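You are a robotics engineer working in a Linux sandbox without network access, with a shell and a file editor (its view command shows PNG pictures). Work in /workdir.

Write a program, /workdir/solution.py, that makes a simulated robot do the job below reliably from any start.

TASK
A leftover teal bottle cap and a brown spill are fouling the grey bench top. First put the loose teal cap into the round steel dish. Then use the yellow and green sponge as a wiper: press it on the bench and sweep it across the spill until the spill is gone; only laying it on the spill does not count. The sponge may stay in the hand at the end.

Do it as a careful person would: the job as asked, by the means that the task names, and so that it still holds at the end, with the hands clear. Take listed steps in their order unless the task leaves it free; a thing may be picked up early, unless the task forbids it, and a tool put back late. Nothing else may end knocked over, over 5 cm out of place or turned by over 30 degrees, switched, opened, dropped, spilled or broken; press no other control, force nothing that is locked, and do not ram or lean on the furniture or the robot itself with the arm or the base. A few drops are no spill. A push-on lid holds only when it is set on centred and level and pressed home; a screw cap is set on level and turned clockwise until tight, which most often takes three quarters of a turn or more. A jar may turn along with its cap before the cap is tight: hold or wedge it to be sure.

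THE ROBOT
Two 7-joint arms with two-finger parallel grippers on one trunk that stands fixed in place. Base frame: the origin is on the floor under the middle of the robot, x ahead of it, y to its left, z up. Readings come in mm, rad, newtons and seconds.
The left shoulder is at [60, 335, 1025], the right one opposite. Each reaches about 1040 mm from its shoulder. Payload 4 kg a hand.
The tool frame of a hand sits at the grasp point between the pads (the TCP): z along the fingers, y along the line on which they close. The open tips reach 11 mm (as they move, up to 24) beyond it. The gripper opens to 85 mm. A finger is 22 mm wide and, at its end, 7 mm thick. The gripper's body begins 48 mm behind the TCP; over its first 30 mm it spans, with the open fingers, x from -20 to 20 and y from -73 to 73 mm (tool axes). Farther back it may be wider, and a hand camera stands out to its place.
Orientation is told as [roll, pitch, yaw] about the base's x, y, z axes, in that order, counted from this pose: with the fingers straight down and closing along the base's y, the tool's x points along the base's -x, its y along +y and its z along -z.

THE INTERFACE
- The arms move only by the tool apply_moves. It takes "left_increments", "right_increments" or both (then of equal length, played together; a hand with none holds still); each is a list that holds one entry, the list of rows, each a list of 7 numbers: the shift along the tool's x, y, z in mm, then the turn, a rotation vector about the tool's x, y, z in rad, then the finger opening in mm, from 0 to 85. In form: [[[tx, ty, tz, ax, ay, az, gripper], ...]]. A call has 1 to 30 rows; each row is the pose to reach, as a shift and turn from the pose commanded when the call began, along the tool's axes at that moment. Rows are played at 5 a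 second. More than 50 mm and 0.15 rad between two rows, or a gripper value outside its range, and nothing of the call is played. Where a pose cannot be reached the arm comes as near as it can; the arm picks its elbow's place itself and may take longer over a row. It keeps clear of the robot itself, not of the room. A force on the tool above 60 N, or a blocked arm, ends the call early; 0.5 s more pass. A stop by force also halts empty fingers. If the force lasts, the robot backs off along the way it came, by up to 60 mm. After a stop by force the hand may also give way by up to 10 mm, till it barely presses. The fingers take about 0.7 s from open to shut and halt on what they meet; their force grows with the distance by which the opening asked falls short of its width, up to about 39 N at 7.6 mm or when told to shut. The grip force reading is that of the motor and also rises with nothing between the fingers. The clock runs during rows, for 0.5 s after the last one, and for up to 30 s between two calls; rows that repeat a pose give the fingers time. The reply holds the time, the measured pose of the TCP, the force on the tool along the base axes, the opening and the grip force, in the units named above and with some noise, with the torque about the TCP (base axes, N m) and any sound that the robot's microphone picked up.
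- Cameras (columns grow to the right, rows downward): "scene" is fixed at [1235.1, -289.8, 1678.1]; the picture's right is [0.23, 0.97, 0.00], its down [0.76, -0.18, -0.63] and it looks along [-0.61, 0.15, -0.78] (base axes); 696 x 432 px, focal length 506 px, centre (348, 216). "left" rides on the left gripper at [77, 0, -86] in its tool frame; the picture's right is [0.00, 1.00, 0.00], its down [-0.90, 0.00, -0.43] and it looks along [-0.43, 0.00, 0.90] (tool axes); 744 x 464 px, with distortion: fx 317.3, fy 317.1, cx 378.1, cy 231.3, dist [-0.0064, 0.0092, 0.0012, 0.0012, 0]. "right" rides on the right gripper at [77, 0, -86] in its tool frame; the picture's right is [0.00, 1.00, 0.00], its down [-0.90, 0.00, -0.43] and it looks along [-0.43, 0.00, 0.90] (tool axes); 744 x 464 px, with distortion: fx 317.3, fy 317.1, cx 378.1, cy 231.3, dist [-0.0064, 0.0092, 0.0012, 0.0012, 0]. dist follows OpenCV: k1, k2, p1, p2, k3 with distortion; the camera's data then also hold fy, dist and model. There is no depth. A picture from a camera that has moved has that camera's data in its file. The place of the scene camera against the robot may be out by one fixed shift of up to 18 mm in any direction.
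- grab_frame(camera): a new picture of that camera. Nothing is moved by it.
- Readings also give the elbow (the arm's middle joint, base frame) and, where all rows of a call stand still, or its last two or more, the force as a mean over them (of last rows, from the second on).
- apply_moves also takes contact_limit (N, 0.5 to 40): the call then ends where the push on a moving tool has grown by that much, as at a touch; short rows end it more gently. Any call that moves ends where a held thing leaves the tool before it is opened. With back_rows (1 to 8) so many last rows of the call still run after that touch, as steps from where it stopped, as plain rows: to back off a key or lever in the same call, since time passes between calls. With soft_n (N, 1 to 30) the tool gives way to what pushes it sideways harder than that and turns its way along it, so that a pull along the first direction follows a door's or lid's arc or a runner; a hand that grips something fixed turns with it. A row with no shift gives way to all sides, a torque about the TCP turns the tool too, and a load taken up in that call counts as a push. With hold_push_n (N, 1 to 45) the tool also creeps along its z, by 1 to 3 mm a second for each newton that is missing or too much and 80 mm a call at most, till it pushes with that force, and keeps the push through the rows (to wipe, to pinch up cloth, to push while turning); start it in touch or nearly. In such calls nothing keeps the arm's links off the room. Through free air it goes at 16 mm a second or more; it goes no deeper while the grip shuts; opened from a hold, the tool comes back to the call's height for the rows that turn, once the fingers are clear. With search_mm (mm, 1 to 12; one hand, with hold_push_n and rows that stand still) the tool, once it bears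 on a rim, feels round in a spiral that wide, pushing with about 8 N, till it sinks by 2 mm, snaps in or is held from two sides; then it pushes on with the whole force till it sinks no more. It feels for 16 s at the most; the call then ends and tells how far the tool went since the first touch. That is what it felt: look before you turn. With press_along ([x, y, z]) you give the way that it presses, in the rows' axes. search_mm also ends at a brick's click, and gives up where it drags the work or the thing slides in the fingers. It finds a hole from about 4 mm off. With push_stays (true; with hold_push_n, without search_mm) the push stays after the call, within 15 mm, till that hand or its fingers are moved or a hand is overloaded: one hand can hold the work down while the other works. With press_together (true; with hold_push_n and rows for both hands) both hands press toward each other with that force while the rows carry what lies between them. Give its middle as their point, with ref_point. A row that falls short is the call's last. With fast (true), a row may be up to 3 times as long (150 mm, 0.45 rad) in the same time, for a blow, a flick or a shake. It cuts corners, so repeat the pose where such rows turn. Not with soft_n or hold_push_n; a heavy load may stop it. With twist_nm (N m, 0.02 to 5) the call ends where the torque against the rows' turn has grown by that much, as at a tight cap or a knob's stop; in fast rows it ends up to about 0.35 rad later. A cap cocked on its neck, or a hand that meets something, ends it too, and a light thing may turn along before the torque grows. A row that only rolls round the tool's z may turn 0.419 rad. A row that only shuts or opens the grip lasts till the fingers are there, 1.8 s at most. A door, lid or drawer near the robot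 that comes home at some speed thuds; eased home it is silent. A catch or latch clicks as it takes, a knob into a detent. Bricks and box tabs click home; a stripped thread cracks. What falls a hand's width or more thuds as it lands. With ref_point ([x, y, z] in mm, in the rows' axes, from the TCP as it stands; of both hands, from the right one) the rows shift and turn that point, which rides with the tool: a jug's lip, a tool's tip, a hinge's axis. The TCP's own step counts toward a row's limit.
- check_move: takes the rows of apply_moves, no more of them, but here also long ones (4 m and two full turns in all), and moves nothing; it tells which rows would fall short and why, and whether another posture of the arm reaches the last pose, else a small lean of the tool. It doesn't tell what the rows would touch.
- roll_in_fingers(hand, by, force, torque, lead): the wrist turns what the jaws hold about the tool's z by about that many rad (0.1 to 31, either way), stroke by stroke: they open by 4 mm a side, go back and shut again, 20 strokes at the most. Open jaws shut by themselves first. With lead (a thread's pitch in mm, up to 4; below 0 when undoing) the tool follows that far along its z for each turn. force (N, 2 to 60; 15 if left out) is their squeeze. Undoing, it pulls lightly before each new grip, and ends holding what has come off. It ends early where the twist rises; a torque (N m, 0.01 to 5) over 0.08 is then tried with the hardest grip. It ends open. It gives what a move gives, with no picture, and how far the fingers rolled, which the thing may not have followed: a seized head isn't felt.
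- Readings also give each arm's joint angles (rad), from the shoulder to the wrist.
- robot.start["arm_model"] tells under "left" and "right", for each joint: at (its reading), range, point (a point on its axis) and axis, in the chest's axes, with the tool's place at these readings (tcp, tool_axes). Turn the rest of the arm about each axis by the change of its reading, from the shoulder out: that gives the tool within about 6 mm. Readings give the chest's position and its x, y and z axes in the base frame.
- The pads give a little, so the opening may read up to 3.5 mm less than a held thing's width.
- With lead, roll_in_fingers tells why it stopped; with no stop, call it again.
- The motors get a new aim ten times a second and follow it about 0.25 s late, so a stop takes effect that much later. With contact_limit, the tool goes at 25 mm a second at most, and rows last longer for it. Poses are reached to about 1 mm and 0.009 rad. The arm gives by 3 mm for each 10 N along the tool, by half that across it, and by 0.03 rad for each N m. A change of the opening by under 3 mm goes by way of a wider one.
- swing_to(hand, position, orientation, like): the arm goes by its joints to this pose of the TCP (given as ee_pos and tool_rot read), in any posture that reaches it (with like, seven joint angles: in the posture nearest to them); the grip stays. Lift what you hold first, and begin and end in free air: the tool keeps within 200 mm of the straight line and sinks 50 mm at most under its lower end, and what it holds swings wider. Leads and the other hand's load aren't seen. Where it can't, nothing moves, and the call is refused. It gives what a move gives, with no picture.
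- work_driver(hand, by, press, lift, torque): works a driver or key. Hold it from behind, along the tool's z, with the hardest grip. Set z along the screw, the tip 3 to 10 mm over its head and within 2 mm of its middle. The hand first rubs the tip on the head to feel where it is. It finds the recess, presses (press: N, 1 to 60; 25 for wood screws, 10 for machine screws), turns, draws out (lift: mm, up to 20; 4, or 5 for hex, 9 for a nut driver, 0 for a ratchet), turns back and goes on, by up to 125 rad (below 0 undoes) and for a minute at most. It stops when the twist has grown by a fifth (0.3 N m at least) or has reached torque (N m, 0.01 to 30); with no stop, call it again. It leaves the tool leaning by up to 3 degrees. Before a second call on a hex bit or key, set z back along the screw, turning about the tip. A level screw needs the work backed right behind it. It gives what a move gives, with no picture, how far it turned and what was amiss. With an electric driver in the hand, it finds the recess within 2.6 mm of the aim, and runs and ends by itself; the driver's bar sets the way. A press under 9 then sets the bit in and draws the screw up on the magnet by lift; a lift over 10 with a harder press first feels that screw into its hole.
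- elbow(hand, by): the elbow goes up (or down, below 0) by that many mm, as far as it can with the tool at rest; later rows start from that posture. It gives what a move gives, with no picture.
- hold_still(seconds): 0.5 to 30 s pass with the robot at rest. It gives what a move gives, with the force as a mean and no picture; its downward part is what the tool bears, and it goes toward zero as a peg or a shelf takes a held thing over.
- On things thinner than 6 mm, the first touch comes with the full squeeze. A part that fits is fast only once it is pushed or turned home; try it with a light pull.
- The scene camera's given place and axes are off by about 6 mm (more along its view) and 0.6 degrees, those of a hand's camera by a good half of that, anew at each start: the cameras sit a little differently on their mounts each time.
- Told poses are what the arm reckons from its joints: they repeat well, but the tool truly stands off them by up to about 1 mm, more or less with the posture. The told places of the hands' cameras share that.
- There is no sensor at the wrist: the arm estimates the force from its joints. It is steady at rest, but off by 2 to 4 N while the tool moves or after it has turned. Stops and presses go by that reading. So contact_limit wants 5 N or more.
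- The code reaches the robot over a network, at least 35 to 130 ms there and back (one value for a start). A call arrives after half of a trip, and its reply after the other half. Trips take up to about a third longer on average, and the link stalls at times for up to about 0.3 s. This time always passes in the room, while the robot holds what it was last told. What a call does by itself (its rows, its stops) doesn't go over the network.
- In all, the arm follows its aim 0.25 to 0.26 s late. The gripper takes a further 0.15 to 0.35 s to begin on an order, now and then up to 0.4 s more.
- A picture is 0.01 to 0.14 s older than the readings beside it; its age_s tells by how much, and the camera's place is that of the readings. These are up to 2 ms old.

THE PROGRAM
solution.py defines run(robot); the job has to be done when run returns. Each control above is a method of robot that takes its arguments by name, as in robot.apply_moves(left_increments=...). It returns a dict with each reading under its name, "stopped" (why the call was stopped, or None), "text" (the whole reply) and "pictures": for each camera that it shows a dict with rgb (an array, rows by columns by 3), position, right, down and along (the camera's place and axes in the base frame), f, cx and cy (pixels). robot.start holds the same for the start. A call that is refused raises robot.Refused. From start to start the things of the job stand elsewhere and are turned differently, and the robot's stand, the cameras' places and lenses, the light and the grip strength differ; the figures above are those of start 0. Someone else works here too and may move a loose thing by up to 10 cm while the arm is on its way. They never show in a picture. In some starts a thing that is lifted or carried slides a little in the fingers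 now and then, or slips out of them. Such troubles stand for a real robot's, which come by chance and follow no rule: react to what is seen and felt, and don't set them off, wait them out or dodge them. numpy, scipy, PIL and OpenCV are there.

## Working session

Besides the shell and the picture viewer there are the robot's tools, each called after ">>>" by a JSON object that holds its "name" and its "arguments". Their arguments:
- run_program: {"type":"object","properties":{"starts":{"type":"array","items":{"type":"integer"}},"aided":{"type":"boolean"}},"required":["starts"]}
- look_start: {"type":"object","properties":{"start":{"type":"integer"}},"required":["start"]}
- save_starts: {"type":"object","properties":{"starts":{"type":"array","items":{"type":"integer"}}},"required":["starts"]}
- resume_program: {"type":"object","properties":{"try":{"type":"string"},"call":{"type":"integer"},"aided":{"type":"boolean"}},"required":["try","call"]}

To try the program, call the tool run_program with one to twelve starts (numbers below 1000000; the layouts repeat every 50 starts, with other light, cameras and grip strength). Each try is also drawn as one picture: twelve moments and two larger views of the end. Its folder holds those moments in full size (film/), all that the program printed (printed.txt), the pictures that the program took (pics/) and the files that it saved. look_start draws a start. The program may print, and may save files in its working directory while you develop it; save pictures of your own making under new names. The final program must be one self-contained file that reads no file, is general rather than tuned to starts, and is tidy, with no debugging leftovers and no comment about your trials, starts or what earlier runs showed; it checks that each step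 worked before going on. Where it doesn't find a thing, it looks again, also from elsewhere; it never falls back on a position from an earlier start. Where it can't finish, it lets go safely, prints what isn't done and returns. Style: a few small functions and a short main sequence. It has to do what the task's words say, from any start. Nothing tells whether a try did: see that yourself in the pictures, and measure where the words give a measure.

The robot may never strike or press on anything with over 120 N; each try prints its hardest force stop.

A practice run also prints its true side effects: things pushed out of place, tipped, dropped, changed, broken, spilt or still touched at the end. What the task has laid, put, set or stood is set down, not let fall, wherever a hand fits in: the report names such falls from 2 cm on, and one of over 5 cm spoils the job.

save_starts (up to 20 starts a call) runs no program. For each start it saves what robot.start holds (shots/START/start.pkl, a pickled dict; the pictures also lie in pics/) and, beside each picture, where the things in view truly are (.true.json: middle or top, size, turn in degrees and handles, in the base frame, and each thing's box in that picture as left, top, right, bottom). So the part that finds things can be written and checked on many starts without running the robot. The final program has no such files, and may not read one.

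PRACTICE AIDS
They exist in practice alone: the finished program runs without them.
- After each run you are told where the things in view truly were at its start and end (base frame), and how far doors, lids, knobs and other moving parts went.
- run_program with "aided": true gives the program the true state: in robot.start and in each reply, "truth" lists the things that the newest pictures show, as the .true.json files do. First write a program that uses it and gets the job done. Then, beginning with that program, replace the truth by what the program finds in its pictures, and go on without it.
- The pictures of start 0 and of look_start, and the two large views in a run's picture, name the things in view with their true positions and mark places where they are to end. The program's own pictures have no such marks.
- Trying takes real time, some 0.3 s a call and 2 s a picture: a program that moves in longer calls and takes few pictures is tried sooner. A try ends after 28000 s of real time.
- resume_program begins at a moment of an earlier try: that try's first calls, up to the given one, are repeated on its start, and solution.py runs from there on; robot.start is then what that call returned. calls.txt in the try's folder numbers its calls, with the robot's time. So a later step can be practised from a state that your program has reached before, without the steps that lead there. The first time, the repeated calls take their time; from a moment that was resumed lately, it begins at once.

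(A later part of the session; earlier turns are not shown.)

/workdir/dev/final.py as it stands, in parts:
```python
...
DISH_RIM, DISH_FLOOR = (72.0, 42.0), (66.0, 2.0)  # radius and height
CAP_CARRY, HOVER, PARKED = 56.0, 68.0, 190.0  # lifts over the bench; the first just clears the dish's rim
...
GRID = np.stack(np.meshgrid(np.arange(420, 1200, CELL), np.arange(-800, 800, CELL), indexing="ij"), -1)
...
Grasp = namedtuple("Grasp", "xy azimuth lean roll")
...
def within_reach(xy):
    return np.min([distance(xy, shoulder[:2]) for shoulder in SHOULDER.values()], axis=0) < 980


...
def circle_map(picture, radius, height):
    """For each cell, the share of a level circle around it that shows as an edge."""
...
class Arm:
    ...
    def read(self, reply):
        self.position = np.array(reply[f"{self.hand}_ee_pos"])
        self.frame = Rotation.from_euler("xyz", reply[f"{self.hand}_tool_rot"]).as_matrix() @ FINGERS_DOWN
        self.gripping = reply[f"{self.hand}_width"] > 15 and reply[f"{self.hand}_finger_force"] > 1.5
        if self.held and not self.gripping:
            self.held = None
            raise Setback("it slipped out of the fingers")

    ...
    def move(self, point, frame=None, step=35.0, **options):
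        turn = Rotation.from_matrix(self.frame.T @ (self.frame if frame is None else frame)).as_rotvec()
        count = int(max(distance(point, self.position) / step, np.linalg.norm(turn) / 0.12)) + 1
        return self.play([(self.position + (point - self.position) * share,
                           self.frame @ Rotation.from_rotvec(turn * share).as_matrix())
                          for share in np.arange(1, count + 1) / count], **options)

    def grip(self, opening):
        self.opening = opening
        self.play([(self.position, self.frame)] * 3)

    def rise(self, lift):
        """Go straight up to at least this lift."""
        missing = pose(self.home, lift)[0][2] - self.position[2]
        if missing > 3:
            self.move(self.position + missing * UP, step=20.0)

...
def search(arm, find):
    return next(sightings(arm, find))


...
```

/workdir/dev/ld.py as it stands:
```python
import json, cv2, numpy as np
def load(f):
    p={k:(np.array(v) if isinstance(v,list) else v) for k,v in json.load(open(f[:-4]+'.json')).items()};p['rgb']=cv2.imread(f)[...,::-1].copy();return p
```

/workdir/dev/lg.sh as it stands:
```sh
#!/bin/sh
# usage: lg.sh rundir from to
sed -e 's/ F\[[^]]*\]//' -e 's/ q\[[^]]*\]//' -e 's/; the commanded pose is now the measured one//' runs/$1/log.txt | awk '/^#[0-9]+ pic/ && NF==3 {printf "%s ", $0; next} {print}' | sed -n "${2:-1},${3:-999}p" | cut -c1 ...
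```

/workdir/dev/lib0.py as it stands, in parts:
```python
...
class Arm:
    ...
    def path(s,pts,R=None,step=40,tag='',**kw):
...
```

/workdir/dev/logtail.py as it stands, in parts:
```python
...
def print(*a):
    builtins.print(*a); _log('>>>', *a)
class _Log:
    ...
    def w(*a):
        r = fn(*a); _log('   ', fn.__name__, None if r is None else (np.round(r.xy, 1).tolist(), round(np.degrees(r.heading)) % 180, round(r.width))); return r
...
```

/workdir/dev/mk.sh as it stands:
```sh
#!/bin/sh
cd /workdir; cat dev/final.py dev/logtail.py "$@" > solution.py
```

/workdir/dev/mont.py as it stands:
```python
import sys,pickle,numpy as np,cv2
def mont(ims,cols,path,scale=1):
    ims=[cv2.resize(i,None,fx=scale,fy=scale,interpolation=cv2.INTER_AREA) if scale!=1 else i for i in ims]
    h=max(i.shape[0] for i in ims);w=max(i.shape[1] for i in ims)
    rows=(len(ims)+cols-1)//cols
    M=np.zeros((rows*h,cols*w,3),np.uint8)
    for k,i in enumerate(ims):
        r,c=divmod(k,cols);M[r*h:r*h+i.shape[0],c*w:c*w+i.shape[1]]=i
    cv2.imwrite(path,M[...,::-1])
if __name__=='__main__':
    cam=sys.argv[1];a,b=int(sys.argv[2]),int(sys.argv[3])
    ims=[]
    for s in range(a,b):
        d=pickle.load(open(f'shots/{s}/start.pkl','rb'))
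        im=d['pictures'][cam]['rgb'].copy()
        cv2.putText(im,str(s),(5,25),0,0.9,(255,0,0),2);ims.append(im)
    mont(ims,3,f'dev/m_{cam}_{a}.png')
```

>>> {"name": "run_program", "arguments": {"starts": [53,56,62,63,64,67,69,72,76,79,81,82], "aided": true}}

```text
start 53: the program ran to its end; ended at 147 s after 88 calls; force stops 0; side effects: none; picture: runs/009_start53/film.png
truly, at the start (base frame, mm): lid middle [760.0, 150.0, 872.0], turned -90.0 degrees; steel parts dish middle [704.0, -156.0, 881.0], turned -85.0 degrees; sponge middle [638.0, 285.0, 876.0]
truly, at the end (base frame, mm): lid middle [703.0, -157.0, 886.0], turned -83.0 degrees; steel parts dish middle [704.0, -156.0, 881.0], turned -85.0 degrees; sponge middle [645.0, 184.0, 935.0]; antistatic brush middle [900.0, 230.0, 889.0], turned -10.0 degrees; left bench drawer middle [662.0, 320.0, 693.0], slid to 0.0 (shut 0.0, open 220.0); route card middle [900.0, 85.0, 860.0], turned -87.0 degrees; middle bench drawer middle [662.0, -60.0, 693.0], slid to 0.0 (shut 0.0, open 220.0); bench scale tare button middle [854.0, -155.0, 879.0], slid to -0.0 (shut 0.0, open 2.0); cross screwdriver middle [870.0, 520.0, 875.0], turned -80.0 degrees; bench scale middle [940.0, -100.0, 869.0], turned -90.0 degrees; bolt middle [960.0, 475.0, 869.0], turned -90.0 degrees
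truly, parts that move: left bench drawer slides from 0 (shut) to 220 (open) mm: 0 at the start, 0 to 0 on the way, 0 at the end; bench scale tare button slides from 0 (shut) to 2 (open) mm: -0 at the start, -0 to -0 on the way, -0 at the end; middle bench drawer slides from 0 (shut) to 220 (open) mm: 0 at the start, 0 to 0 on the way, 0 at the end; tester power switch turns from 0 (shut) to 90 (open) degrees: 0 at the start, 0 to 0 on the way, 0 at the end; green test button slides from 0 (shut) to 4 (open) mm: -0 at the start, -0 to -0 on the way, -0 at the end; tester lid turns from 0 (shut) to 100 (open) degrees: 0 at the start, 0 to 0 on the way, 0 at the end
Setback in put_cap_in_dish: it slipped out of the fingers
Setback in put_cap_in_dish: it slipped out of the fingers
Setback in put_cap_in_dish: stopped in row 1 (right hand): the held thing left the tool; the commanded pose is now the measured one
Done: the cap lies in the dish and the spill is gone.

start 56: the program ran to its end; ended at 98 s after 56 calls; force stops 0; side effects: none; picture: runs/009_start56/film.png
truly, at the start (base frame, mm): lid middle [860.0, 100.0, 872.0], turned -90.0 degrees; steel parts dish middle [811.0, -325.0, 881.0], turned -27.0 degrees; sponge middle [823.0, 314.0, 876.0]
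truly, at the end (base frame, mm): lid middle [811.0, -330.0, 886.0], turned -118.0 degrees; steel parts dish middle [811.0, -325.0, 881.0], turned -27.0 degrees; sponge middle [745.0, 133.0, 935.0]; antistatic brush middle [1000.0, 180.0, 889.0], turned -10.0 degrees; left bench drawer middle [762.0, 270.0, 693.0], slid to 0.0 (shut 0.0, open 220.0); route card middle [1000.0, 35.0, 860.0], turned -87.0 degrees; middle bench drawer middle [762.0, -110.0, 693.0], slid to 0.0 (shut 0.0, open 220.0); bench scale tare button middle [954.0, -205.0, 879.0], slid to -0.0 (shut 0.0, open 2.0); cross screwdriver middle [970.0, 470.0, 875.0], turned -80.0 degrees; bench scale middle [1040.0, -150.0, 869.0], turned -90.0 degrees; bolt middle [1060.0, 425.0, 869.0], turned -90.0 degrees
truly, parts that move: left bench drawer slides from 0 (shut) to 220 (open) mm: 0 at the start, 0 to 0 on the way, 0 at the end; middle bench drawer slides from 0 (shut) to 220 (open) mm: 0 at the start, 0 to 0 on the way, 0 at the end; bench scale tare button slides from 0 (shut) to 2 (open) mm: -0 at the start, -0 to -0 on the way, -0 at the end; tester power switch turns from 0 (shut) to 90 (open) degrees: 0 at the start, 0 to 0 on the way, 0 at the end; tester lid turns from 0 (shut) to 100 (open) degrees: 0 at the start, 0 to 0 on the way, 0 at the end
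Done: the cap lies in the dish and the spill is gone.

start 62: the program ran to its end; ended at 97 s after 48 calls; force stops 0; side effects: none; picture: runs/009_start62/film.png
truly, at the start (base frame, mm): lid middle [810.0, 50.0, 872.0], turned -90.0 degrees; steel parts dish middle [771.0, -354.0, 881.0], turned 178.0 degrees; sponge middle [664.0, 86.0, 876.0]
truly, at the end (base frame, mm): lid middle [772.0, -355.0, 886.0], turned -118.0 degrees; steel parts dish middle [771.0, -354.0, 881.0], turned 178.0 degrees; sponge middle [704.0, 85.0, 936.0]; antistatic brush middle [950.0, 130.0, 889.0], turned -10.0 degrees; left bench drawer middle [712.0, 220.0, 693.0], slid to 0.0 (shut 0.0, open 220.0); route card middle [950.0, -15.0, 860.0], turned -87.0 degrees; middle bench drawer middle [712.0, -160.0, 693.0], slid to 0.0 (shut 0.0, open 220.0); bench scale tare button middle [904.0, -255.0, 879.0], slid to -0.0 (shut 0.0, open 2.0); cross screwdriver middle [920.0, 420.0, 875.0], turned -80.0 degrees; bench scale middle [990.0, -200.0, 869.0], turned -90.0 degrees; bolt middle [1010.0, 375.0, 869.0], turned -90.0 degrees
truly, parts that move: bench scale tare button slides from 0 (shut) to 2 (open) mm: -0 at the start, -0 to -0 on the way, -0 at the end; left bench drawer slides from 0 (shut) to 220 (open) mm: 0 at the start, 0 to 0 on the way, 0 at the end; middle bench drawer slides from 0 (shut) to 220 (open) mm: 0 at the start, 0 to 0 on the way, 0 at the end; tester power switch turns from 0 (shut) to 90 (open) degrees: 0 at the start, 0 to 0 on the way, 0 at the end; sprung test probes slides from 0 (shut) to 5 (open) mm: -0 at the start, -0 to -0 on the way, -0 at the end; tester lid turns from 0 (shut) to 100 (open) degrees: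 0 at the start, 0 to 0 on the way, 0 at the end
Done: the cap lies in the dish and the spill is gone.

start 63: the program ran to its end; ended at 119 s after 69 calls; force stops 0; side effects: none; picture: runs/009_start63/film.png
truly, at the start (base frame, mm): lid middle [810.0, 150.0, 872.0], turned -90.0 degrees; steel parts dish middle [723.0, -199.0, 881.0], turned -14.0 degrees; sponge middle [659.0, 322.0, 876.0]
truly, at the end (base frame, mm): lid middle [724.0, -201.0, 886.0], turned -111.0 degrees; steel parts dish middle [723.0, -199.0, 881.0], turned -14.0 degrees; sponge middle [662.0, 320.0, 876.0]; tester power switch middle [945.0, -275.0, 927.0], turned to 0.0 degrees (shut 0.0, open 90.0); middle bench drawer middle [712.0, -60.0, 693.0], slid to 0.0 (shut 0.0, open 220.0); bench scale middle [990.0, -100.0, 869.0], turned -90.0 degrees; green test button middle [945.0, -433.0, 921.0], slid to -0.0 (shut 0.0, open 4.0); route card middle [950.0, 85.0, 860.0], turned -87.0 degrees; sprung test probes middle [1084.0, -356.0, 935.0], slid to -0.0 (shut 0.0, open 5.0); tester lid middle [1096.0, -355.0, 963.0], turned to 0.0 degrees (shut 0.0, open 100.0)
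truly, parts that move: bench scale tare button slides from 0 (shut) to 2 (open) mm: -0 at the start, -0 to -0 on the way, -0 at the end; middle bench drawer slides from 0 (shut) to 220 (open) mm: 0 at the start, 0 to 0 on the way, 0 at the end; left bench drawer slides from 0 (shut) to 220 (open) mm: 0 at the start, 0 to 0 on the way, 0 at the end; tester power switch turns from 0 (shut) to 90 (open) degrees: 0 at the start, 0 to 0 on the way, 0 at the end; green test button slides from 0 (shut) to 4 (open) mm: -0 at the start, -0 to -0 on the way, -0 at the end; sprung test probes slides from 0 (shut) to 5 (open) mm: -0 at the start, -0 to -0 on the way, -0 at the end; tester lid turns from 0 (shut) to 100 (open) degrees: 0 at the start, 0 to 0 on the way, 0 at the end
Done: the cap lies in the dish and the spill is gone.

start 64: the program ran to its end; ended at 104 s after 56 calls; force stops 0; side effects: none; picture: runs/009_start64/film.png
truly, at the start (base frame, mm): lid middle [810.0, 100.0, 872.0], turned -90.0 degrees; steel parts dish middle [761.0, -447.0, 881.0], turned -173.0 degrees; sponge middle [685.0, 167.0, 876.0]
truly, at the end (base frame, mm): lid middle [763.0, -447.0, 886.0], turned -129.0 degrees; steel parts dish middle [761.0, -447.0, 881.0], turned -173.0 degrees; sponge middle [698.0, 135.0, 935.0]; antistatic brush middle [950.0, 180.0, 889.0], turned -10.0 degrees; route card middle [950.0, 35.0, 860.0], turned -87.0 degrees; left bench drawer middle [712.0, 270.0, 693.0], slid to 0.0 (shut 0.0, open 220.0); middle bench drawer middle [712.0, -110.0, 693.0], slid to 0.0 (shut 0.0, open 220.0); bench scale tare button middle [904.0, -205.0, 879.0], slid to -0.0 (shut 0.0, open 2.0); cross screwdriver middle [920.0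, 470.0, 875.0], turned -80.0 degrees; bench scale middle [990.0, -150.0, 869.0], turned -90.0 degrees; bolt middle [1010.0, 425.0, 869.0], turned -90.0 degrees
truly, parts that move: left bench drawer slides from 0 (shut) to 220 (open) mm: 0 at the start, 0 to 0 on the way, 0 at the end; middle bench drawer slides from 0 (shut) to 220 (open) mm: 0 at the start, 0 to 0 on the way, 0 at the end; bench scale tare button slides from 0 (shut) to 2 (open) mm: -0 at the start, -0 to -0 on the way, -0 at the end; tester power switch turns from 0 (shut) to 90 (open) degrees: 0 at the start, 0 to 0 on the way, 0 at the end; green test button slides from 0 (shut) to 4 (open) mm: -0 at the start, -0 to -0 on the way, -0 at the end; sprung test probes slides from 0 (shut) to 5 (open) mm: -0 at the start, -0 to -0 on the way, -0 at the end; tester lid turns from 0 (shut) to 100 (open) degrees: 0 at the start, 0 to 0 on the way, 0 at the end
Done: the cap lies in the dish and the spill is gone.

start 67: the program ran to its end; ended at 97 s after 56 calls; force stops 0; side effects: none; picture: runs/009_start67/film.png
truly, at the start (base frame, mm): lid middle [810.0, 100.0, 872.0], turned -90.0 degrees; steel parts dish middle [771.0, -257.0, 881.0], turned -174.0 degrees; sponge middle [848.0, 292.0, 876.0]
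truly, at the end (base frame, mm): lid middle [773.0, -259.0, 886.0], turned -115.0 degrees; steel parts dish middle [771.0, -257.0, 881.0], turned -174.0 degrees; sponge middle [698.0, 135.0, 935.0]; antistatic brush middle [950.0, 180.0, 889.0], turned -10.0 degrees; left bench drawer middle [712.0, 270.0, 693.0], slid to 0.0 (shut 0.0, open 220.0); route card middle [950.0, 35.0, 860.0], turned -87.0 degrees; middle bench drawer middle [712.0, -110.0, 693.0], slid to 0.0 (shut 0.0, open 220.0); bench scale tare button middle [904.0, -205.0, 879.0], slid to -0.0 (shut 0.0, open 2.0); cross screwdriver middle [920.0, 470.0, 875.0], turned -80.0 degrees; bench scale middle [990.0, -150.0, 869.0], turned -90.0 degrees; bolt middle [1010.0, 425.0, 869.0], turned -90.0 degrees
truly, parts that move: left bench drawer slides from 0 (shut) to 220 (open) mm: 0 at the start, 0 to 0 on the way, 0 at the end; middle bench drawer slides from 0 (shut) to 220 (open) mm: 0 at the start, 0 to 0 on the way, 0 at the end; bench scale tare button slides from 0 (shut) to 2 (open) mm: -0 at the start, -0 to -0 on the way, -0 at the end; tester power switch turns from 0 (shut) to 90 (open) degrees: 0 at the start, 0 to 0 on the way, 0 at the end; tester lid turns from 0 (shut) to 100 (open) degrees: 0 at the start, 0 to 0 on the way, 0 at the end
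Done: the cap lies in the dish and the spill is gone.

start 69: the program ran to its end; ended at 122 s after 72 calls; force stops 0; side effects: none; picture: runs/009_start69/film.png
truly, at the start (base frame, mm): lid middle [810.0, 50.0, 872.0], turned -90.0 degrees; steel parts dish middle [663.0, -254.0, 881.0], turned 76.0 degrees; sponge middle [652.0, 394.0, 876.0]
truly, at the end (base frame, mm): lid middle [662.0, -264.0, 886.0], turned -94.0 degrees; steel parts dish middle [663.0, -254.0, 881.0], turned 76.0 degrees; sponge middle [703.0, 86.0, 934.0]; antistatic brush middle [950.0, 130.0, 889.0], turned -10.0 degrees; route card middle [950.0, -15.0, 860.0], turned -87.0 degrees; left bench drawer middle [712.0, 220.0, 693.0], slid to 0.0 (shut 0.0, open 220.0); middle bench drawer middle [712.0, -160.0, 693.0], slid to 0.0 (shut 0.0, open 220.0); bench scale tare button middle [904.0, -255.0, 879.0], slid to -0.0 (shut 0.0, open 2.0); cross screwdriver middle [920.0, 420.0, 875.0], turned -80.0 degrees; bench scale middle [990.0, -200.0, 869.0], turned -90.0 degrees; bolt middle [1010.0, 375.0, 869.0], turned -90.0 degrees
truly, parts that move: left bench drawer slides from 0 (shut) to 220 (open) mm: 0 at the start, 0 to 0 on the way, 0 at the end; middle bench drawer slides from 0 (shut) to 220 (open) mm: 0 at the start, 0 to 0 on the way, 0 at the end; bench scale tare button slides from 0 (shut) to 2 (open) mm: -0 at the start, -0 to -0 on the way, -0 at the end
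Setback in put_cap_in_dish: it slipped out of the fingers
Done: the cap lies in the dish and the spill is gone.

start 72: the program ran to its end; ended at 124 s after 69 calls; force stops 0; side effects: none; picture: runs/009_start72/film.png
truly, at the start (base frame, mm): lid middle [810.0, 50.0, 872.0], turned -90.0 degrees; steel parts dish middle [793.0, -416.0, 881.0], turned -138.0 degrees; sponge middle [778.0, 306.0, 876.0]
truly, at the end (base frame, mm): lid middle [797.0, -418.0, 886.0], turned -123.0 degrees; steel parts dish middle [793.0, -416.0, 881.0], turned -138.0 degrees; sponge middle [779.0, 304.0, 876.0]; tester power switch middle [945.0, -375.0, 927.0], turned to 0.0 degrees (shut 0.0, open 90.0); bench scale tare button middle [904.0, -255.0, 879.0], slid to -0.0 (shut 0.0, open 2.0); green test button middle [945.0, -533.0, 921.0], slid to -0.0 (shut 0.0, open 4.0); bench scale middle [990.0, -200.0, 869.0], turned -90.0 degrees; sprung test probes middle [1084.0, -456.0, 935.0], slid to -0.0 (shut 0.0, open 5.0); tester lid middle [1096.0, -455.0, 963.0], turned to 0.0 degrees (shut 0.0, open 100.0); yellow lot label middle [901.0, -755.0, 906.0], turned -90.0 degrees; scorched control module middle [984.0, -780.0, 924.0], turned 0.0 degrees; route card middle [950.0, -15.0, 860.0], turned -87.0 degrees
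truly, parts that move: tester power switch turns from 0 (shut) to 90 (open) degrees: 0 at the start, 0 to 0 on the way, 0 at the end; bench scale tare button slides from 0 (shut) to 2 (open) mm: -0 at the start, -0 to -0 on the way, -0 at the end; green test button slides from 0 (shut) to 4 (open) mm: -0 at the start, -0 to -0 on the way, -0 at the end; middle bench drawer slides from 0 (shut) to 220 (open) mm: 0 at the start, 0 to 0 on the way, 0 at the end; left bench drawer slides from 0 (shut) to 220 (open) mm: 0 at the start, 0 to 0 on the way, 0 at the end; sprung test probes slides from 0 (shut) to 5 (open) mm: -0 at the start, -0 to -0 on the way, -0 at the end; tester lid turns from 0 (shut) to 100 (open) degrees: 0 at the start, 0 to 0 on the way, 0 at the end
Done: the cap lies in the dish and the spill is gone.

start 76: the program ran to its end; ended at 121 s after 72 calls; force stops 0; side effects: none; picture: runs/009_start76/film.png
truly, at the start (base frame, mm): lid middle [760.0, 150.0, 872.0], turned -90.0 degrees; steel parts dish middle [707.0, -314.0, 881.0], turned 120.0 degrees; sponge middle [722.0, 318.0, 876.0]
truly, at the end (base frame, mm): lid middle [705.0, -230.0, 886.0], turned -122.0 degrees; steel parts dish middle [704.0, -232.0, 881.0], turned 120.0 degrees; sponge middle [643.0, 181.0, 936.0]; antistatic brush middle [900.0, 230.0, 889.0], turned -10.0 degrees; left bench drawer middle [662.0, 320.0, 693.0], slid to 0.0 (shut 0.0, open 220.0); route card middle [900.0, 85.0, 860.0], turned -87.0 degrees; middle bench drawer middle [662.0, -60.0, 693.0], slid to 0.0 (shut 0.0, open 220.0); bench scale tare button middle [854.0, -155.0, 879.0], slid to -0.0 (shut 0.0, open 2.0); bench scale middle [940.0, -100.0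, 869.0], turned -90.0 degrees
truly, parts that move: left bench drawer slides from 0 (shut) to 220 (open) mm: 0 at the start, 0 to 0 on the way, 0 at the end; middle bench drawer slides from 0 (shut) to 220 (open) mm: 0 at the start, 0 to 0 on the way, 0 at the end; bench scale tare button slides from 0 (shut) to 2 (open) mm: -0 at the start, -0 to -0 on the way, -0 at the end; tester power switch turns from 0 (shut) to 90 (open) degrees: 0 at the start, 0 to 0 on the way, 0 at the end; green test button slides from 0 (shut) to 4 (open) mm: -0 at the start, -0 to -0 on the way, -0 at the end; sprung test probes slides from 0 (shut) to 5 (open) mm: -0 at the start, -0 to -0 on the way, -0 at the end; tester lid turns from 0 (shut) to 100 (open) degrees: 0 at the start, 0 to 0 on the way, 0 at the end
Setback in put_cap_in_dish: it slipped out of the fingers
Done: the cap lies in the dish and the spill is gone.

start 79: the program ran to its end; ended at 100 s after 57 calls; force stops 0; side effects: none; picture: runs/009_start79/film.png
truly, at the start (base frame, mm): lid middle [810.0, 50.0, 872.0], turned -90.0 degrees; steel parts dish middle [756.0, -392.0, 881.0], turned -74.0 degrees; sponge middle [823.0, 221.0, 876.0]
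truly, at the end (base frame, mm): lid middle [750.0, -399.0, 886.0], turned -123.0 degrees; steel parts dish middle [756.0, -392.0, 881.0], turned -74.0 degrees; sponge middle [703.0, 85.0, 934.0]; antistatic brush middle [950.0, 130.0, 889.0], turned -10.0 degrees; route card middle [950.0, -15.0, 860.0], turned -87.0 degrees; left bench drawer middle [712.0, 220.0, 693.0], slid to 0.0 (shut 0.0, open 220.0); middle bench drawer middle [712.0, -160.0, 693.0], slid to 0.0 (shut 0.0, open 220.0); bench scale tare button middle [904.0, -255.0, 879.0], slid to -0.0 (shut 0.0, open 2.0); bench scale middle [990.0, -200.0, 869.0], turned -90.0 degrees
truly, parts that move: bench scale tare button slides from 0 (shut) to 2 (open) mm: -0 at the start, -0 to -0 on the way, -0 at the end; middle bench drawer slides from 0 (shut) to 220 (open) mm: 0 at the start, 0 to 0 on the way, 0 at the end; left bench drawer slides from 0 (shut) to 220 (open) mm: 0 at the start, 0 to 0 on the way, 0 at the end; tester power switch turns from 0 (shut) to 90 (open) degrees: 0 at the start, 0 to 0 on the way, 0 at the end; green test button slides from 0 (shut) to 4 (open) mm: -0 at the start, -0 to -0 on the way, -0 at the end; sprung test probes slides from 0 (shut) to 5 (open) mm: -0 at the start, -0 to -0 on the way, -0 at the end; tester lid turns from 0 (shut) to 100 (open) degrees: 0 at the start, 0 to 0 on the way, 0 at the end
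Setback in put_cap_in_dish: it slipped out of the fingers
Done: the cap lies in the dish and the spill is gone.

start 81: the program ran to its end; ended at 99 s after 56 calls; force stops 0; side effects: none; picture: runs/009_start81/film.png
truly, at the start (base frame, mm): lid middle [860.0, 100.0, 872.0], turned -90.0 degrees; steel parts dish middle [749.0, -282.0, 881.0], turned 26.0 degrees; sponge middle [761.0, 310.0, 876.0]
truly, at the end (base frame, mm): lid middle [746.0, -281.0, 886.0], turned -114.0 degrees; steel parts dish middle [749.0, -282.0, 881.0], turned 26.0 degrees; sponge middle [742.0, 129.0, 936.0]; antistatic brush middle [1000.0, 180.0, 889.0], turned -10.0 degrees; route card middle [1000.0, 35.0, 860.0], turned -87.0 degrees; left bench drawer middle [762.0, 270.0, 693.0], slid to 0.0 (shut 0.0, open 220.0); middle bench drawer middle [762.0, -110.0, 693.0], slid to 0.0 (shut 0.0, open 220.0); bench scale tare button middle [954.0, -205.0, 879.0], slid to -0.0 (shut 0.0, open 2.0); bench scale middle [1040.0, -150.0, 869.0], turned -90.0 degrees; cross screwdriver middle [970.0, 470.0, 875.0], turned -80.0 degrees; bolt middle [1060.0, 425.0, 869.0], turned -90.0 degrees
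truly, parts that move: left bench drawer slides from 0 (shut) to 220 (open) mm: 0 at the start, 0 to 0 on the way, 0 at the end; middle bench drawer slides from 0 (shut) to 220 (open) mm: 0 at the start, 0 to 0 on the way, 0 at the end; bench scale tare button slides from 0 (shut) to 2 (open) mm: -0 at the start, -0 to -0 on the way, -0 at the end; tester power switch turns from 0 (shut) to 90 (open) degrees: 0 at the start, 0 to 0 on the way, 0 at the end
Done: the cap lies in the dish and the spill is gone.

start 82: the program ran to its end; ended at 101 s after 56 calls; force stops 0; side effects: none; picture: runs/009_start82/film.png
truly, at the start (base frame, mm): lid middle [860.0, 100.0, 872.0], turned -90.0 degrees; steel parts dish middle [756.0, -332.0, 881.0], turned -150.0 degrees; sponge middle [703.0, 308.0, 876.0]
truly, at the end (base frame, mm): lid middle [758.0, -334.0, 886.0], turned -120.0 degrees; steel parts dish middle [756.0, -332.0, 881.0], turned -150.0 degrees; sponge middle [745.0, 133.0, 932.0]; antistatic brush middle [1000.0, 180.0, 889.0], turned -10.0 degrees; left bench drawer middle [762.0, 270.0, 693.0], slid to 0.0 (shut 0.0, open 220.0); route card middle [1000.0, 35.0, 860.0], turned -87.0 degrees; middle bench drawer middle [762.0, -110.0, 693.0], slid to 0.0 (shut 0.0, open 220.0); bench scale tare button middle [954.0, -205.0, 879.0], slid to -0.0 (shut 0.0, open 2.0); cross screwdriver middle [970.0, 470.0, 875.0], turned -80.0 degrees; bench scale middle [1040.0, -150.0, 869.0], turned -90.0 degrees; bolt middle [1060.0, 425.0, 869.0], turned -90.0 degrees
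truly, parts that move: left bench drawer slides from 0 (shut) to 220 (open) mm: 0 at the start, 0 to 0 on the way, 0 at the end; bench scale tare button slides from 0 (shut) to 2 (open) mm: -0 at the start, -0 to -0 on the way, -0 at the end; middle bench drawer slides from 0 (shut) to 220 (open) mm: 0 at the start, 0 to 0 on the way, 0 at the end; tester power switch turns from 0 (shut) to 90 (open) degrees: 0 at the start, 0 to 0 on the way, 0 at the end; green test button slides from 0 (shut) to 4 (open) mm: -0 at the start, -0 to -0 on the way, -0 at the end; tester lid turns from 0 (shut) to 100 (open) degrees: 0 at the start, 0 to 0 on the way, 0 at the end
Done: the cap lies in the dish and the spill is gone.
```

```bash
cd /workdir && cat > dev/offs.py <<'E'
import sys,glob,re,numpy as np
for f in sorted(glob.glob(sys.argv[1]+'/log.txt')):
    lid=None;o=[]
    for l in open(f):
        m=re.search(r'TRUE lid (\[[^]]*\]) ?(\d*)',l)
        if m: lid=np.array(eval(m.group(1)));tilt=m.group(2)
        m=re.match(r'#(\d+) t([\d.]+) r (\[[^]]*\]) az(-?\d+) tilt(\d+).* w([\d.]+) f([\d.]+)',l)
        if 'slipped' in l: o.append('SLIP')
        if m and 36<float(m.group(6))<42 and float(m.group(7))>10:
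            p=np.array(eval(m.group(3)));a=np.radians(float(m.group(4)));t=np.radians(float(m.group(5)));d=lid-p
            al=d[0]*np.cos(a)+d[1]*np.sin(a)
            o.append(f"{float(m.group(2)):.0f}s:z{al*np.sin(t)-d[2]*np.cos(t):.0f}x{al*np.cos(t)+d[2]*np.sin(t):.0f}"+('' if tilt in('0','180') else 't'+tilt))
            F=m.group(7)
    print(f[9:-8],'F',F,' '.join(o))
E
python dev/offs.py 'runs/00[679]_*'
```

```text
start1 F 39.5 28s:z16x-5 29s:z15x-5 33s:z16x-5t1 35s:z16x-5 38s:z16x-5
start15 F 40.5 30s:z16x-7 32s:z16x-8 SLIP 54s:z15x-7 55s:z15x-6 57s:z15x-7 59s:z15x-6 61s:z15x-7 64s:z15x-7
start18 F 40.9 28s:z17x-3 29s:z17x-2 32s:z17x-3 34s:z18x-4 36s:z18x-3 39s:z18x-3
start28 F 29.0 29s:z17x-2 30s:z17x-2 34s:z17x-2t1 36s:z17x-2 39s:z17x-2t1 42s:z17x-3
start33 F 39.0 29s:z18x-4 30s:z18x-3 34s:z18x-4 35s:z18x-3 37s:z18x-4 40s:z18x-4
start34 F 34.6 30s:z16x-4 31s:z17x-4 35s:z16x-5 37s:z16x-4 38s:z17x-5 40s:z16x-5 43s:z17x-4
start15 F 40.8 31s:z16x-7 32s:z16x-7 35s:z15x-7 37s:z15x-7 39s:z15x-8 42s:z15x-8
start16 F 37.8 29s:z16x-5 30s:z16x-5 34s:z17x-5 36s:z16x-5t1 SLIP
start2 F 22.6 30s:z18x-3 32s:z17x-2 35s:z18x-3 37s:z18x-2 39s:z18x-2 42s:z18x-3
start23 F 21.7 30s:z16x-6 32s:z16x-6 36s:z16x-6 37s:z16x-6 39s:z16x-6t1 42s:z16x-6
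start30 F 27.8 28s:z19x-1 30s:z19x-1 35s:z19x-1 37s:z19x-0 40s:z19x-1 43s:z19x-1
start37 F 39.0 33s:z19x-0 34s:z19x-1 37s:z17x-1t3 38s:z18x-1t3 40s:z18x-1t2 43s:z18x-1t2
start39 F 34.3 30s:z21x2 31s:z21x2 34s:z21x2t1 36s:z21x2 37s:z21x2 40s:z21x3
start4 F 43.5 28s:z19x-4 29s:z18x-3 SLIP 52s:z17x-3 53s:z17x-2 54s:z18x-3 56s:z18x-2 59s:z18x-2
start53 F 34.5 34s:z15x-5 35s:z15x-5 SLIP 57s:z16x-5 SLIP 82s:z18x-5 83s:z18x-5 86s:z17x-5 87s:z18x-5 90s:z18x-5 92s:z18x-5t1
start56 F 26.4 32s:z22x-1 33s:z21x-1 36s:z21x-1 38s:z21x-2 40s:z21x-2 43s:z21x-1
start62 F 26.5 30s:z17x-4 31s:z17x-4 35s:z17x-4t1 38s:z17x-4 41s:z17x-4
start63 F 23.2 32s:z17x-5 33s:z17x-6 36s:z17x-6 38s:z17x-6 40s:z17x-5 43s:z17x-6
start64 F 26.4 31s:z17x-6 33s:z17x-6 37s:z17x-7 39s:z17x-6 42s:z17x-7 45s:z17x-6
start67 F 44.5 30s:z16x-3 31s:z16x-3 34s:z16x-4 36s:z16x-3 38s:z17x-3 41s:z16x-4
start69 F 42.2 30s:z16x-5 32s:z16x-5 SLIP 53s:z16x-4 54s:z16x-4 57s:z16x-4t2 60s:z15x-4t4 62s:z15x-4t4 64s:z16x-4t4
start72 F 20.3 33s:z16x-4 34s:z16x-5 38s:z16x-5 39s:z16x-5 42s:z16x-5
start76 F 31.1 32s:z18x-3 33s:z19x-3 SLIP 55s:z18x-2 56s:z18x-1 58s:z18x-3t1 60s:z18x-2 62s:z19x-1 65s:z18x-2
start79 F 31.8 30s:z18x-3 32s:z19x-3 35s:z19x-3 37s:z19x-3 39s:z19x-3t1 SLIP
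start81 F 28.8 31s:z19x-4 33s:z19x-4 37s:z18x-5 39s:z19x-5 41s:z19x-4 44s:z19x-4
start82 F 24.6 31s:z19x-4t1 33s:z19x-4t1 36s:z18x-5t4 37s:z18x-5t4 40s:z18x-5t4 43s:z18x-4t4
```

```bash
cd /workdir && for s in 63 72; do grep -n -A3 "hold" runs/009_start$s/log.txt | tail -4 | cut -c1-100;  sh dev/lg.sh 009_start$s | tail -22 | head -8 | cut -c1-120; done; python - <<'E'
import sys,glob; sys.path.insert(0,'dev')
from final import *
from ld import load
from mont import mont
ims=[]
for s in (63,72):
    sc=sorted(glob.glob(f'runs/009_start{s}/pics/*_scene.png'))
    for f in (sc[0],sc[-3]):
        p=load(f); score=np.sqrt(circle_map(p,*DISH_RIM)*circle_map(p,*DISH_FLOOR))*within_reach(GRID); print(f,score.max(),GRID.reshape(-1,2)[score.argmax()]); ims.append(p['rgb'])
mont(ims,2,'dev/t.png',0.8)
E
```

```text
64:#50 t94.1 l [787.2, 121.7, 884.5] az-23 tilt30 F[-2.9, -5.8, 9.3] w42.0 f9.5 q[0.1, 0.9, -0.4, 1.
65-#51 t95.6 l [787.9, 126.9, 946.1] az-22 tilt29 F[-1.3, -0.2, -3.0] w40.9 f6.3 q[0.1, 0.9, -0.4, 1
66-#52 t96.8 l [749.0, 184.1, 956.2] az-22 tilt30 F[0.2, -0.2, -2.0] w40.9 f6.1 q[-0.1, 0.7, -0.4, 1
67-#53 pic left
#46 t79.1 l [758.3, 134.4, 956.6] az-23 tilt30 w40.3 f6.6  TRUE spong [769.0, 131.0, 934.0] 
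#47 t80.2 l [757.6, 131.7, 927.5] az-22 tilt30 w40.3 f6.2  TRUE spong [768.0, 128.0, 905.0] 
#48 t82.9 l [758.7, 132.0, 894.4] az-22 tilt30 w41.2 f7.5 ['cont'] TOUCH TRUE spong [769.0, 129.0, 876.0] 
#49 t88.5 l [757.1, 126.9, 887.1] az-22 tilt30 w42.0 f9.1 ['hold'] TRUE spong [767.0, 121.0, 875.0] 
#50 t94.1 l [787.2, 121.7, 884.5] az-23 tilt30 w42.0 f9.5 ['hold'] TRUE spong [797.0, 117.0, 875.0] 
#51 t95.6 l [787.9, 126.9, 946.1] az-22 tilt29 w40.9 f6.3  TRUE spong [798.0, 124.0, 925.0] 
#52 t96.8 l [749.0, 184.1, 956.2] az-22 tilt30 w40.9 f6.1  TRUE spong [760.0, 181.0, 935.0] 
#53 pic left #54 t98.4 l [677.7, 182.3, 956.1] az-22 tilt30 w40.9 f6.4  TRUE spong [688.0, 179.0, 935.0] 
64:#50 t95.2 l [798.2, 18.9, 885.0] az-29 tilt30 F[-3.3, -2.6, 7.6] w42.5 f8.8 q[0.3, 1.0, -0.1, 0.9
65-#51 t96.7 l [799.4, 23.6, 947.5] az-29 tilt30 F[-1.1, 1.4, -0.7] w41.3 f7.1 q[0.3, 0.9, -0.1, 0.8
66-#52 t98.7 l [764.0, 84.3, 955.8] az-29 tilt30 F[-0.7, 1.6, -0.5] w41.3 f6.1 q[0.2, 0.8, -0.2, 1.1
67-#53 pic left
#47 t81.3 l [764.5, 36.7, 928.3] az-29 tilt30 w41.3 f7.0  TRUE spong [775.0, 31.0, 909.0] 
#48 t84.1 l [764.7, 37.1, 891.9] az-29 tilt30 w42.1 f8.0 ['cont'] TOUCH TRUE spong [775.0, 32.0, 876.0] 
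#49 t89.6 l [763.2, 30.6, 886.4] az-29 tilt30 w42.5 f9.3 ['hold'] TRUE spong [773.0, 24.0, 876.0] 
#50 t95.2 l [798.2, 18.9, 885.0] az-29 tilt30 w42.5 f8.8 ['hold'] TRUE spong [807.0, 12.0, 875.0] 
#51 t96.7 l [799.4, 23.6, 947.5] az-29 tilt30 w41.3 f7.1  TRUE spong [809.0, 19.0, 929.0] 
#52 t98.7 l [764.0, 84.3, 955.8] az-29 tilt30 w41.3 f6.1  TRUE spong [774.0, 79.0, 937.0] 
#53 pic left #54 t100.3 l [691.7, 91.4, 956.4] az-29 tilt30 w41.3 f6.5  TRUE spong [702.0, 86.0, 937.0] 
#55 pic left #56 pic scene TRUE spong [703.0, 86.0, 937.0] 
runs/009_start63/pics/000_scene.png 0.3677963918799978 [ 729. -224.]
runs/009_start63/pics/069_scene.png 0.22812368062026847 [ 811.5 -222.5]
runs/009_start72/pics/000_scene.png 0.28857264574229946 [ 781.5 -450.5]
runs/009_start72/pics/071_scene.png 0.29381796951591743 [ 783. -449.]
```

View /workdir/dev/t.png

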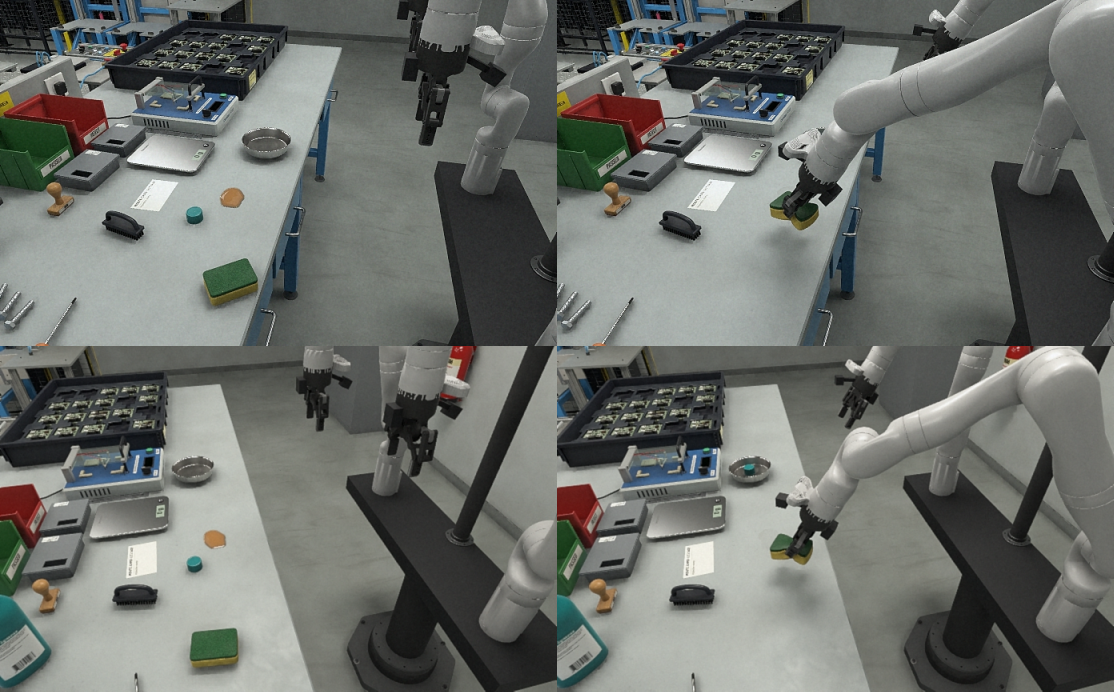

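```bash
cd /workdir && for s in 69 76; do sh dev/lg.sh 009_start$s | grep -B5 -m1 "slipped" | cut -c1-190; sed -n 1,24p runs/009_start$s/calls.txt | cut -c1-90 | tail -14; done
cat > dev/exp.py <<'E'

def run(robot):
    r = _Log(robot); arm = Arm(r, 'right'); g = Grasp(arm.position[:2], 0, 0, 0)
    arm.grip(36); arm.held = g
    try:
        arm.rise(CAP_CARRY)
        p = arm.position.copy()
        for k in range(2):
            arm.move(p + [-130, -300, 0]); arm.move(p)
        print('no slip')
    except Setback as e: print('slip', e)
    print(open('log.txt').read()[-1500:])
E
sh dev/mk.sh dev/exp.py
```

```text
#11 t27.5 r [809.7, 41.4, 880.4] az27 tilt30 w64.5 f0.0 ['cont'] TOUCH
#12 t28.3 r [809.2, 41.6, 887.7] az27 tilt30 w64.5 f0.0 
#13 t30.1 r [809.7, 41.7, 888.1] az27 tilt30 w39.6 f42.7  TRUE lid [813.0, 44.0, 872.0] 0
#14 t31.5 r [809.7, 41.1, 944.0] az27 tilt30 w39.6 f42.8  TRUE lid [813.0, 43.0, 928.0] 0
#15 t33.9 r [673.4, -149.5, 944.4] az15 tilt30 w0.0 f32.0  STOP stopped in row 9 (right hand): the held thing left the tool TRUE lid [759.0, -53.0, 872.0] 0
>>> Setback in put_cap_in_dish: it slipped out of the fingers
11 27.5 s apply_moves
12 28.3 s apply_moves
13 30.1 s apply_moves
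14 31.5 s apply_moves
15 33.9 s apply_moves
16 34.7 s apply_moves
17 37.1 s apply_moves
18 39.7 s apply_moves
19 39.9 s grab_frame
20 40.8 s grab_frame
21 41.2 s grab_frame
22 44.5 s apply_moves
23 44.7 s grab_frame
24 46.0 s apply_moves
#11 t28.2 r [755.8, 145.5, 880.8] az35 tilt30 w64.3 f0.1 ['cont'] TOUCH
#12 t29.7 r [754.7, 146.8, 889.2] az35 tilt30 w64.3 f0.0 
#13 t32.0 r [755.0, 146.0, 889.3] az35 tilt30 w39.1 f31.6 
#14 t33.2 r [754.2, 146.5, 942.8] az35 tilt30 w39.1 f31.3  TRUE lid [759.0, 151.0, 925.0] 0
#15 t36.2 r [672.2, -195.4, 945.4] az10 tilt30 w0.0 f25.4  STOP stopped in row 12 (right hand): the held thing left the tool TRUE lid [702.0, -26.0, 872.0] 0 TRUE steel [704.0, -245.0, 881.0
>>> Setback in put_cap_in_dish: it slipped out of the fingers
11 28.2 s apply_moves
12 29.7 s apply_moves
13 32.0 s apply_moves
14 33.2 s apply_moves
15 36.2 s apply_moves
16 37.0 s apply_moves
17 39.1 s apply_moves
18 41.5 s apply_moves
19 41.6 s grab_frame
20 42.4 s grab_frame
21 43.0 s grab_frame
22 46.2 s apply_moves
23 46.3 s grab_frame
24 47.5 s apply_moves
```

>>> {"name": "resume_program", "arguments": {"try": "009_start69", "call": 12, "aided": true}}

```text
start 69: the program ran to its end; ended at 34 s after 3 calls; force stops 0; side effects: sponge was laid on the spill, not wiped over it; picture: runs/010_start69/film.png
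truly, at the start (base frame, mm): lid middle [810.0, 50.0, 872.0], turned -90.0 degrees; steel parts dish middle [663.0, -254.0, 881.0], turned 76.0 degrees; sponge middle [652.0, 394.0, 876.0]
truly, at the end (base frame, mm): lid middle [743.0, -64.0, 872.0], turned -93.0 degrees; steel parts dish middle [663.0, -254.0, 881.0], turned 76.0 degrees; sponge middle [652.0, 394.0, 876.0]; bench scale tare button middle [904.0, -255.0, 879.0], slid to -0.0 (shut 0.0, open 2.0); safety goggles middle [750.0, -160.0, 696.0], turned -90.0 degrees; middle bench drawer middle [712.0, -160.0, 693.0], slid to 0.0 (shut 0.0, open 220.0); bench scale middle [990.0, -200.0, 869.0], turned -90.0 degrees; route card middle [950.0, -15.0, 860.0], turned -87.0 degrees; antistatic brush middle [950.0, 130.0, 889.0], turned -10.0 degrees; housing lid middle [760.0, 150.0, 695.0], turned -87.0 degrees; module housing middle [760.0, 150.0, 678.0], turned -87.0 degrees
truly, parts that move: left bench drawer slides from 0 (shut) to 220 (open) mm: 0 at the start, 0 to 0 on the way, 0 at the end; middle bench drawer slides from 0 (shut) to 220 (open) mm: 0 at the start, 0 to 0 on the way, 0 at the end; bench scale tare button slides from 0 (shut) to 2 (open) mm: -0 at the start, -0 to -0 on the way, -0 at the end
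slip it slipped out of the fingers
#1 t29.9 r [809.3, 41.7, 888.0] az27 tilt30 F[0.1, -0.3, 0.6] w39.6 f20.2 q[0.4, 1.1, -0.2, 0.7, 0.2, 0.9, -0.1]  TRUE lid [813.0, 43.0, 872.0] 0 TRUE steel [663.0, -254.0, 881.0] 0 TRUE spong [652.0, 394.0, 876.0] 
#2 t31.3 r [809.5, 41.3, 943.8] az27 tilt30 F[-0.7, -1.4, -0.6] w39.6 f19.8 q[0.4, 1.1, -0.2, 0.6, 0.2, 1.0, -0.1]  TRUE lid [813.0, 43.0, 928.0] 0
#3 t33.6 r [714.5, -181.3, 944.9] az27 tilt30 F[-0.8, -2.9, 0.0] w36.3 f0.1 q[-0.1, 0.7, -0.4, 1.4, 0.2, 0.6, 0.2]  STOP stopped in row 9 (right hand): the held thing left the tool; the commanded pose is now the measured one TRUE lid [743.0, -64.0, 872.0] 0
>>> slip it slipped out of the fingers
```

>>> {"name": "resume_program", "arguments": {"try": "009_start76", "call": 12, "aided": true}}

```text
start 76: the program ran to its end; ended at 36 s after 3 calls; force stops 0; side effects: sponge was laid on the spill, not wiped over it; picture: runs/011_start76/film.png
truly, at the start (base frame, mm): lid middle [760.0, 150.0, 872.0], turned -90.0 degrees; steel parts dish middle [707.0, -314.0, 881.0], turned 120.0 degrees; sponge middle [722.0, 318.0, 876.0]
truly, at the end (base frame, mm): lid middle [713.0, -16.0, 872.0], turned -8.0 degrees; steel parts dish middle [707.0, -314.0, 881.0], turned 120.0 degrees; sponge middle [722.0, 318.0, 876.0]; bench scale tare button middle [854.0, -155.0, 879.0], slid to -0.0 (shut 0.0, open 2.0); safety goggles middle [700.0, -60.0, 696.0], turned -90.0 degrees; middle bench drawer middle [662.0, -60.0, 693.0], slid to 0.0 (shut 0.0, open 220.0); tester power switch middle [895.0, -275.0, 927.0], turned to 0.0 degrees (shut 0.0, open 90.0); bench scale middle [940.0, -100.0, 869.0], turned -90.0 degrees; route card middle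 [900.0, 85.0, 860.0], turned -87.0 degrees; green test button middle [895.0, -433.0, 921.0], slid to -0.0 (shut 0.0, open 4.0); left bench drawer middle [662.0, 320.0, 693.0], slid to 0.0 (shut 0.0, open 220.0)
truly, parts that move: left bench drawer slides from 0 (shut) to 220 (open) mm: 0 at the start, 0 to 0 on the way, 0 at the end; middle bench drawer slides from 0 (shut) to 220 (open) mm: 0 at the start, 0 to 0 on the way, 0 at the end; bench scale tare button slides from 0 (shut) to 2 (open) mm: -0 at the start, -0 to -0 on the way, -0 at the end; tester power switch turns from 0 (shut) to 90 (open) degrees: 0 at the start, 0 to 0 on the way, 0 at the end; green test button slides from 0 (shut) to 4 (open) mm: -0 at the start, -0 to -0 on the way, -0 at the end
slip it slipped out of the fingers
#1 t31.5 r [754.7, 147.0, 889.2] az35 tilt30 F[0.6, 1.4, -0.3] w39.1 f7.8 q[0.5, 1.1, -0.3, 0.6, 0.3, 0.9, -0.1]  TRUE lid [759.0, 151.0, 872.0] 0 TRUE steel [707.0, -314.0, 881.0] 0 TRUE spong [722.0, 318.0, 876.0] 
#2 t32.9 r [754.3, 146.8, 943.6] az35 tilt30 F[-0.3, 0.5, -0.3] w39.1 f7.7 q[0.5, 1.1, -0.3, 0.5, 0.3, 1.0, -0.1]  TRUE lid [759.0, 151.0, 926.0] 0
#3 t35.9 r [622.9, -152.3, 944.8] az35 tilt30 F[1.0, -0.5, -0.3] w36.4 f0.1 q[-0.1, 0.5, -0.5, 1.7, 0.2, 0.4, 0.2]  STOP stopped in row 10 (right hand): the held thing left the tool; the commanded pose is now the measured one TRUE lid [713.0, -16.0, 872.0] 180
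>>> slip it slipped out of the fingers
```

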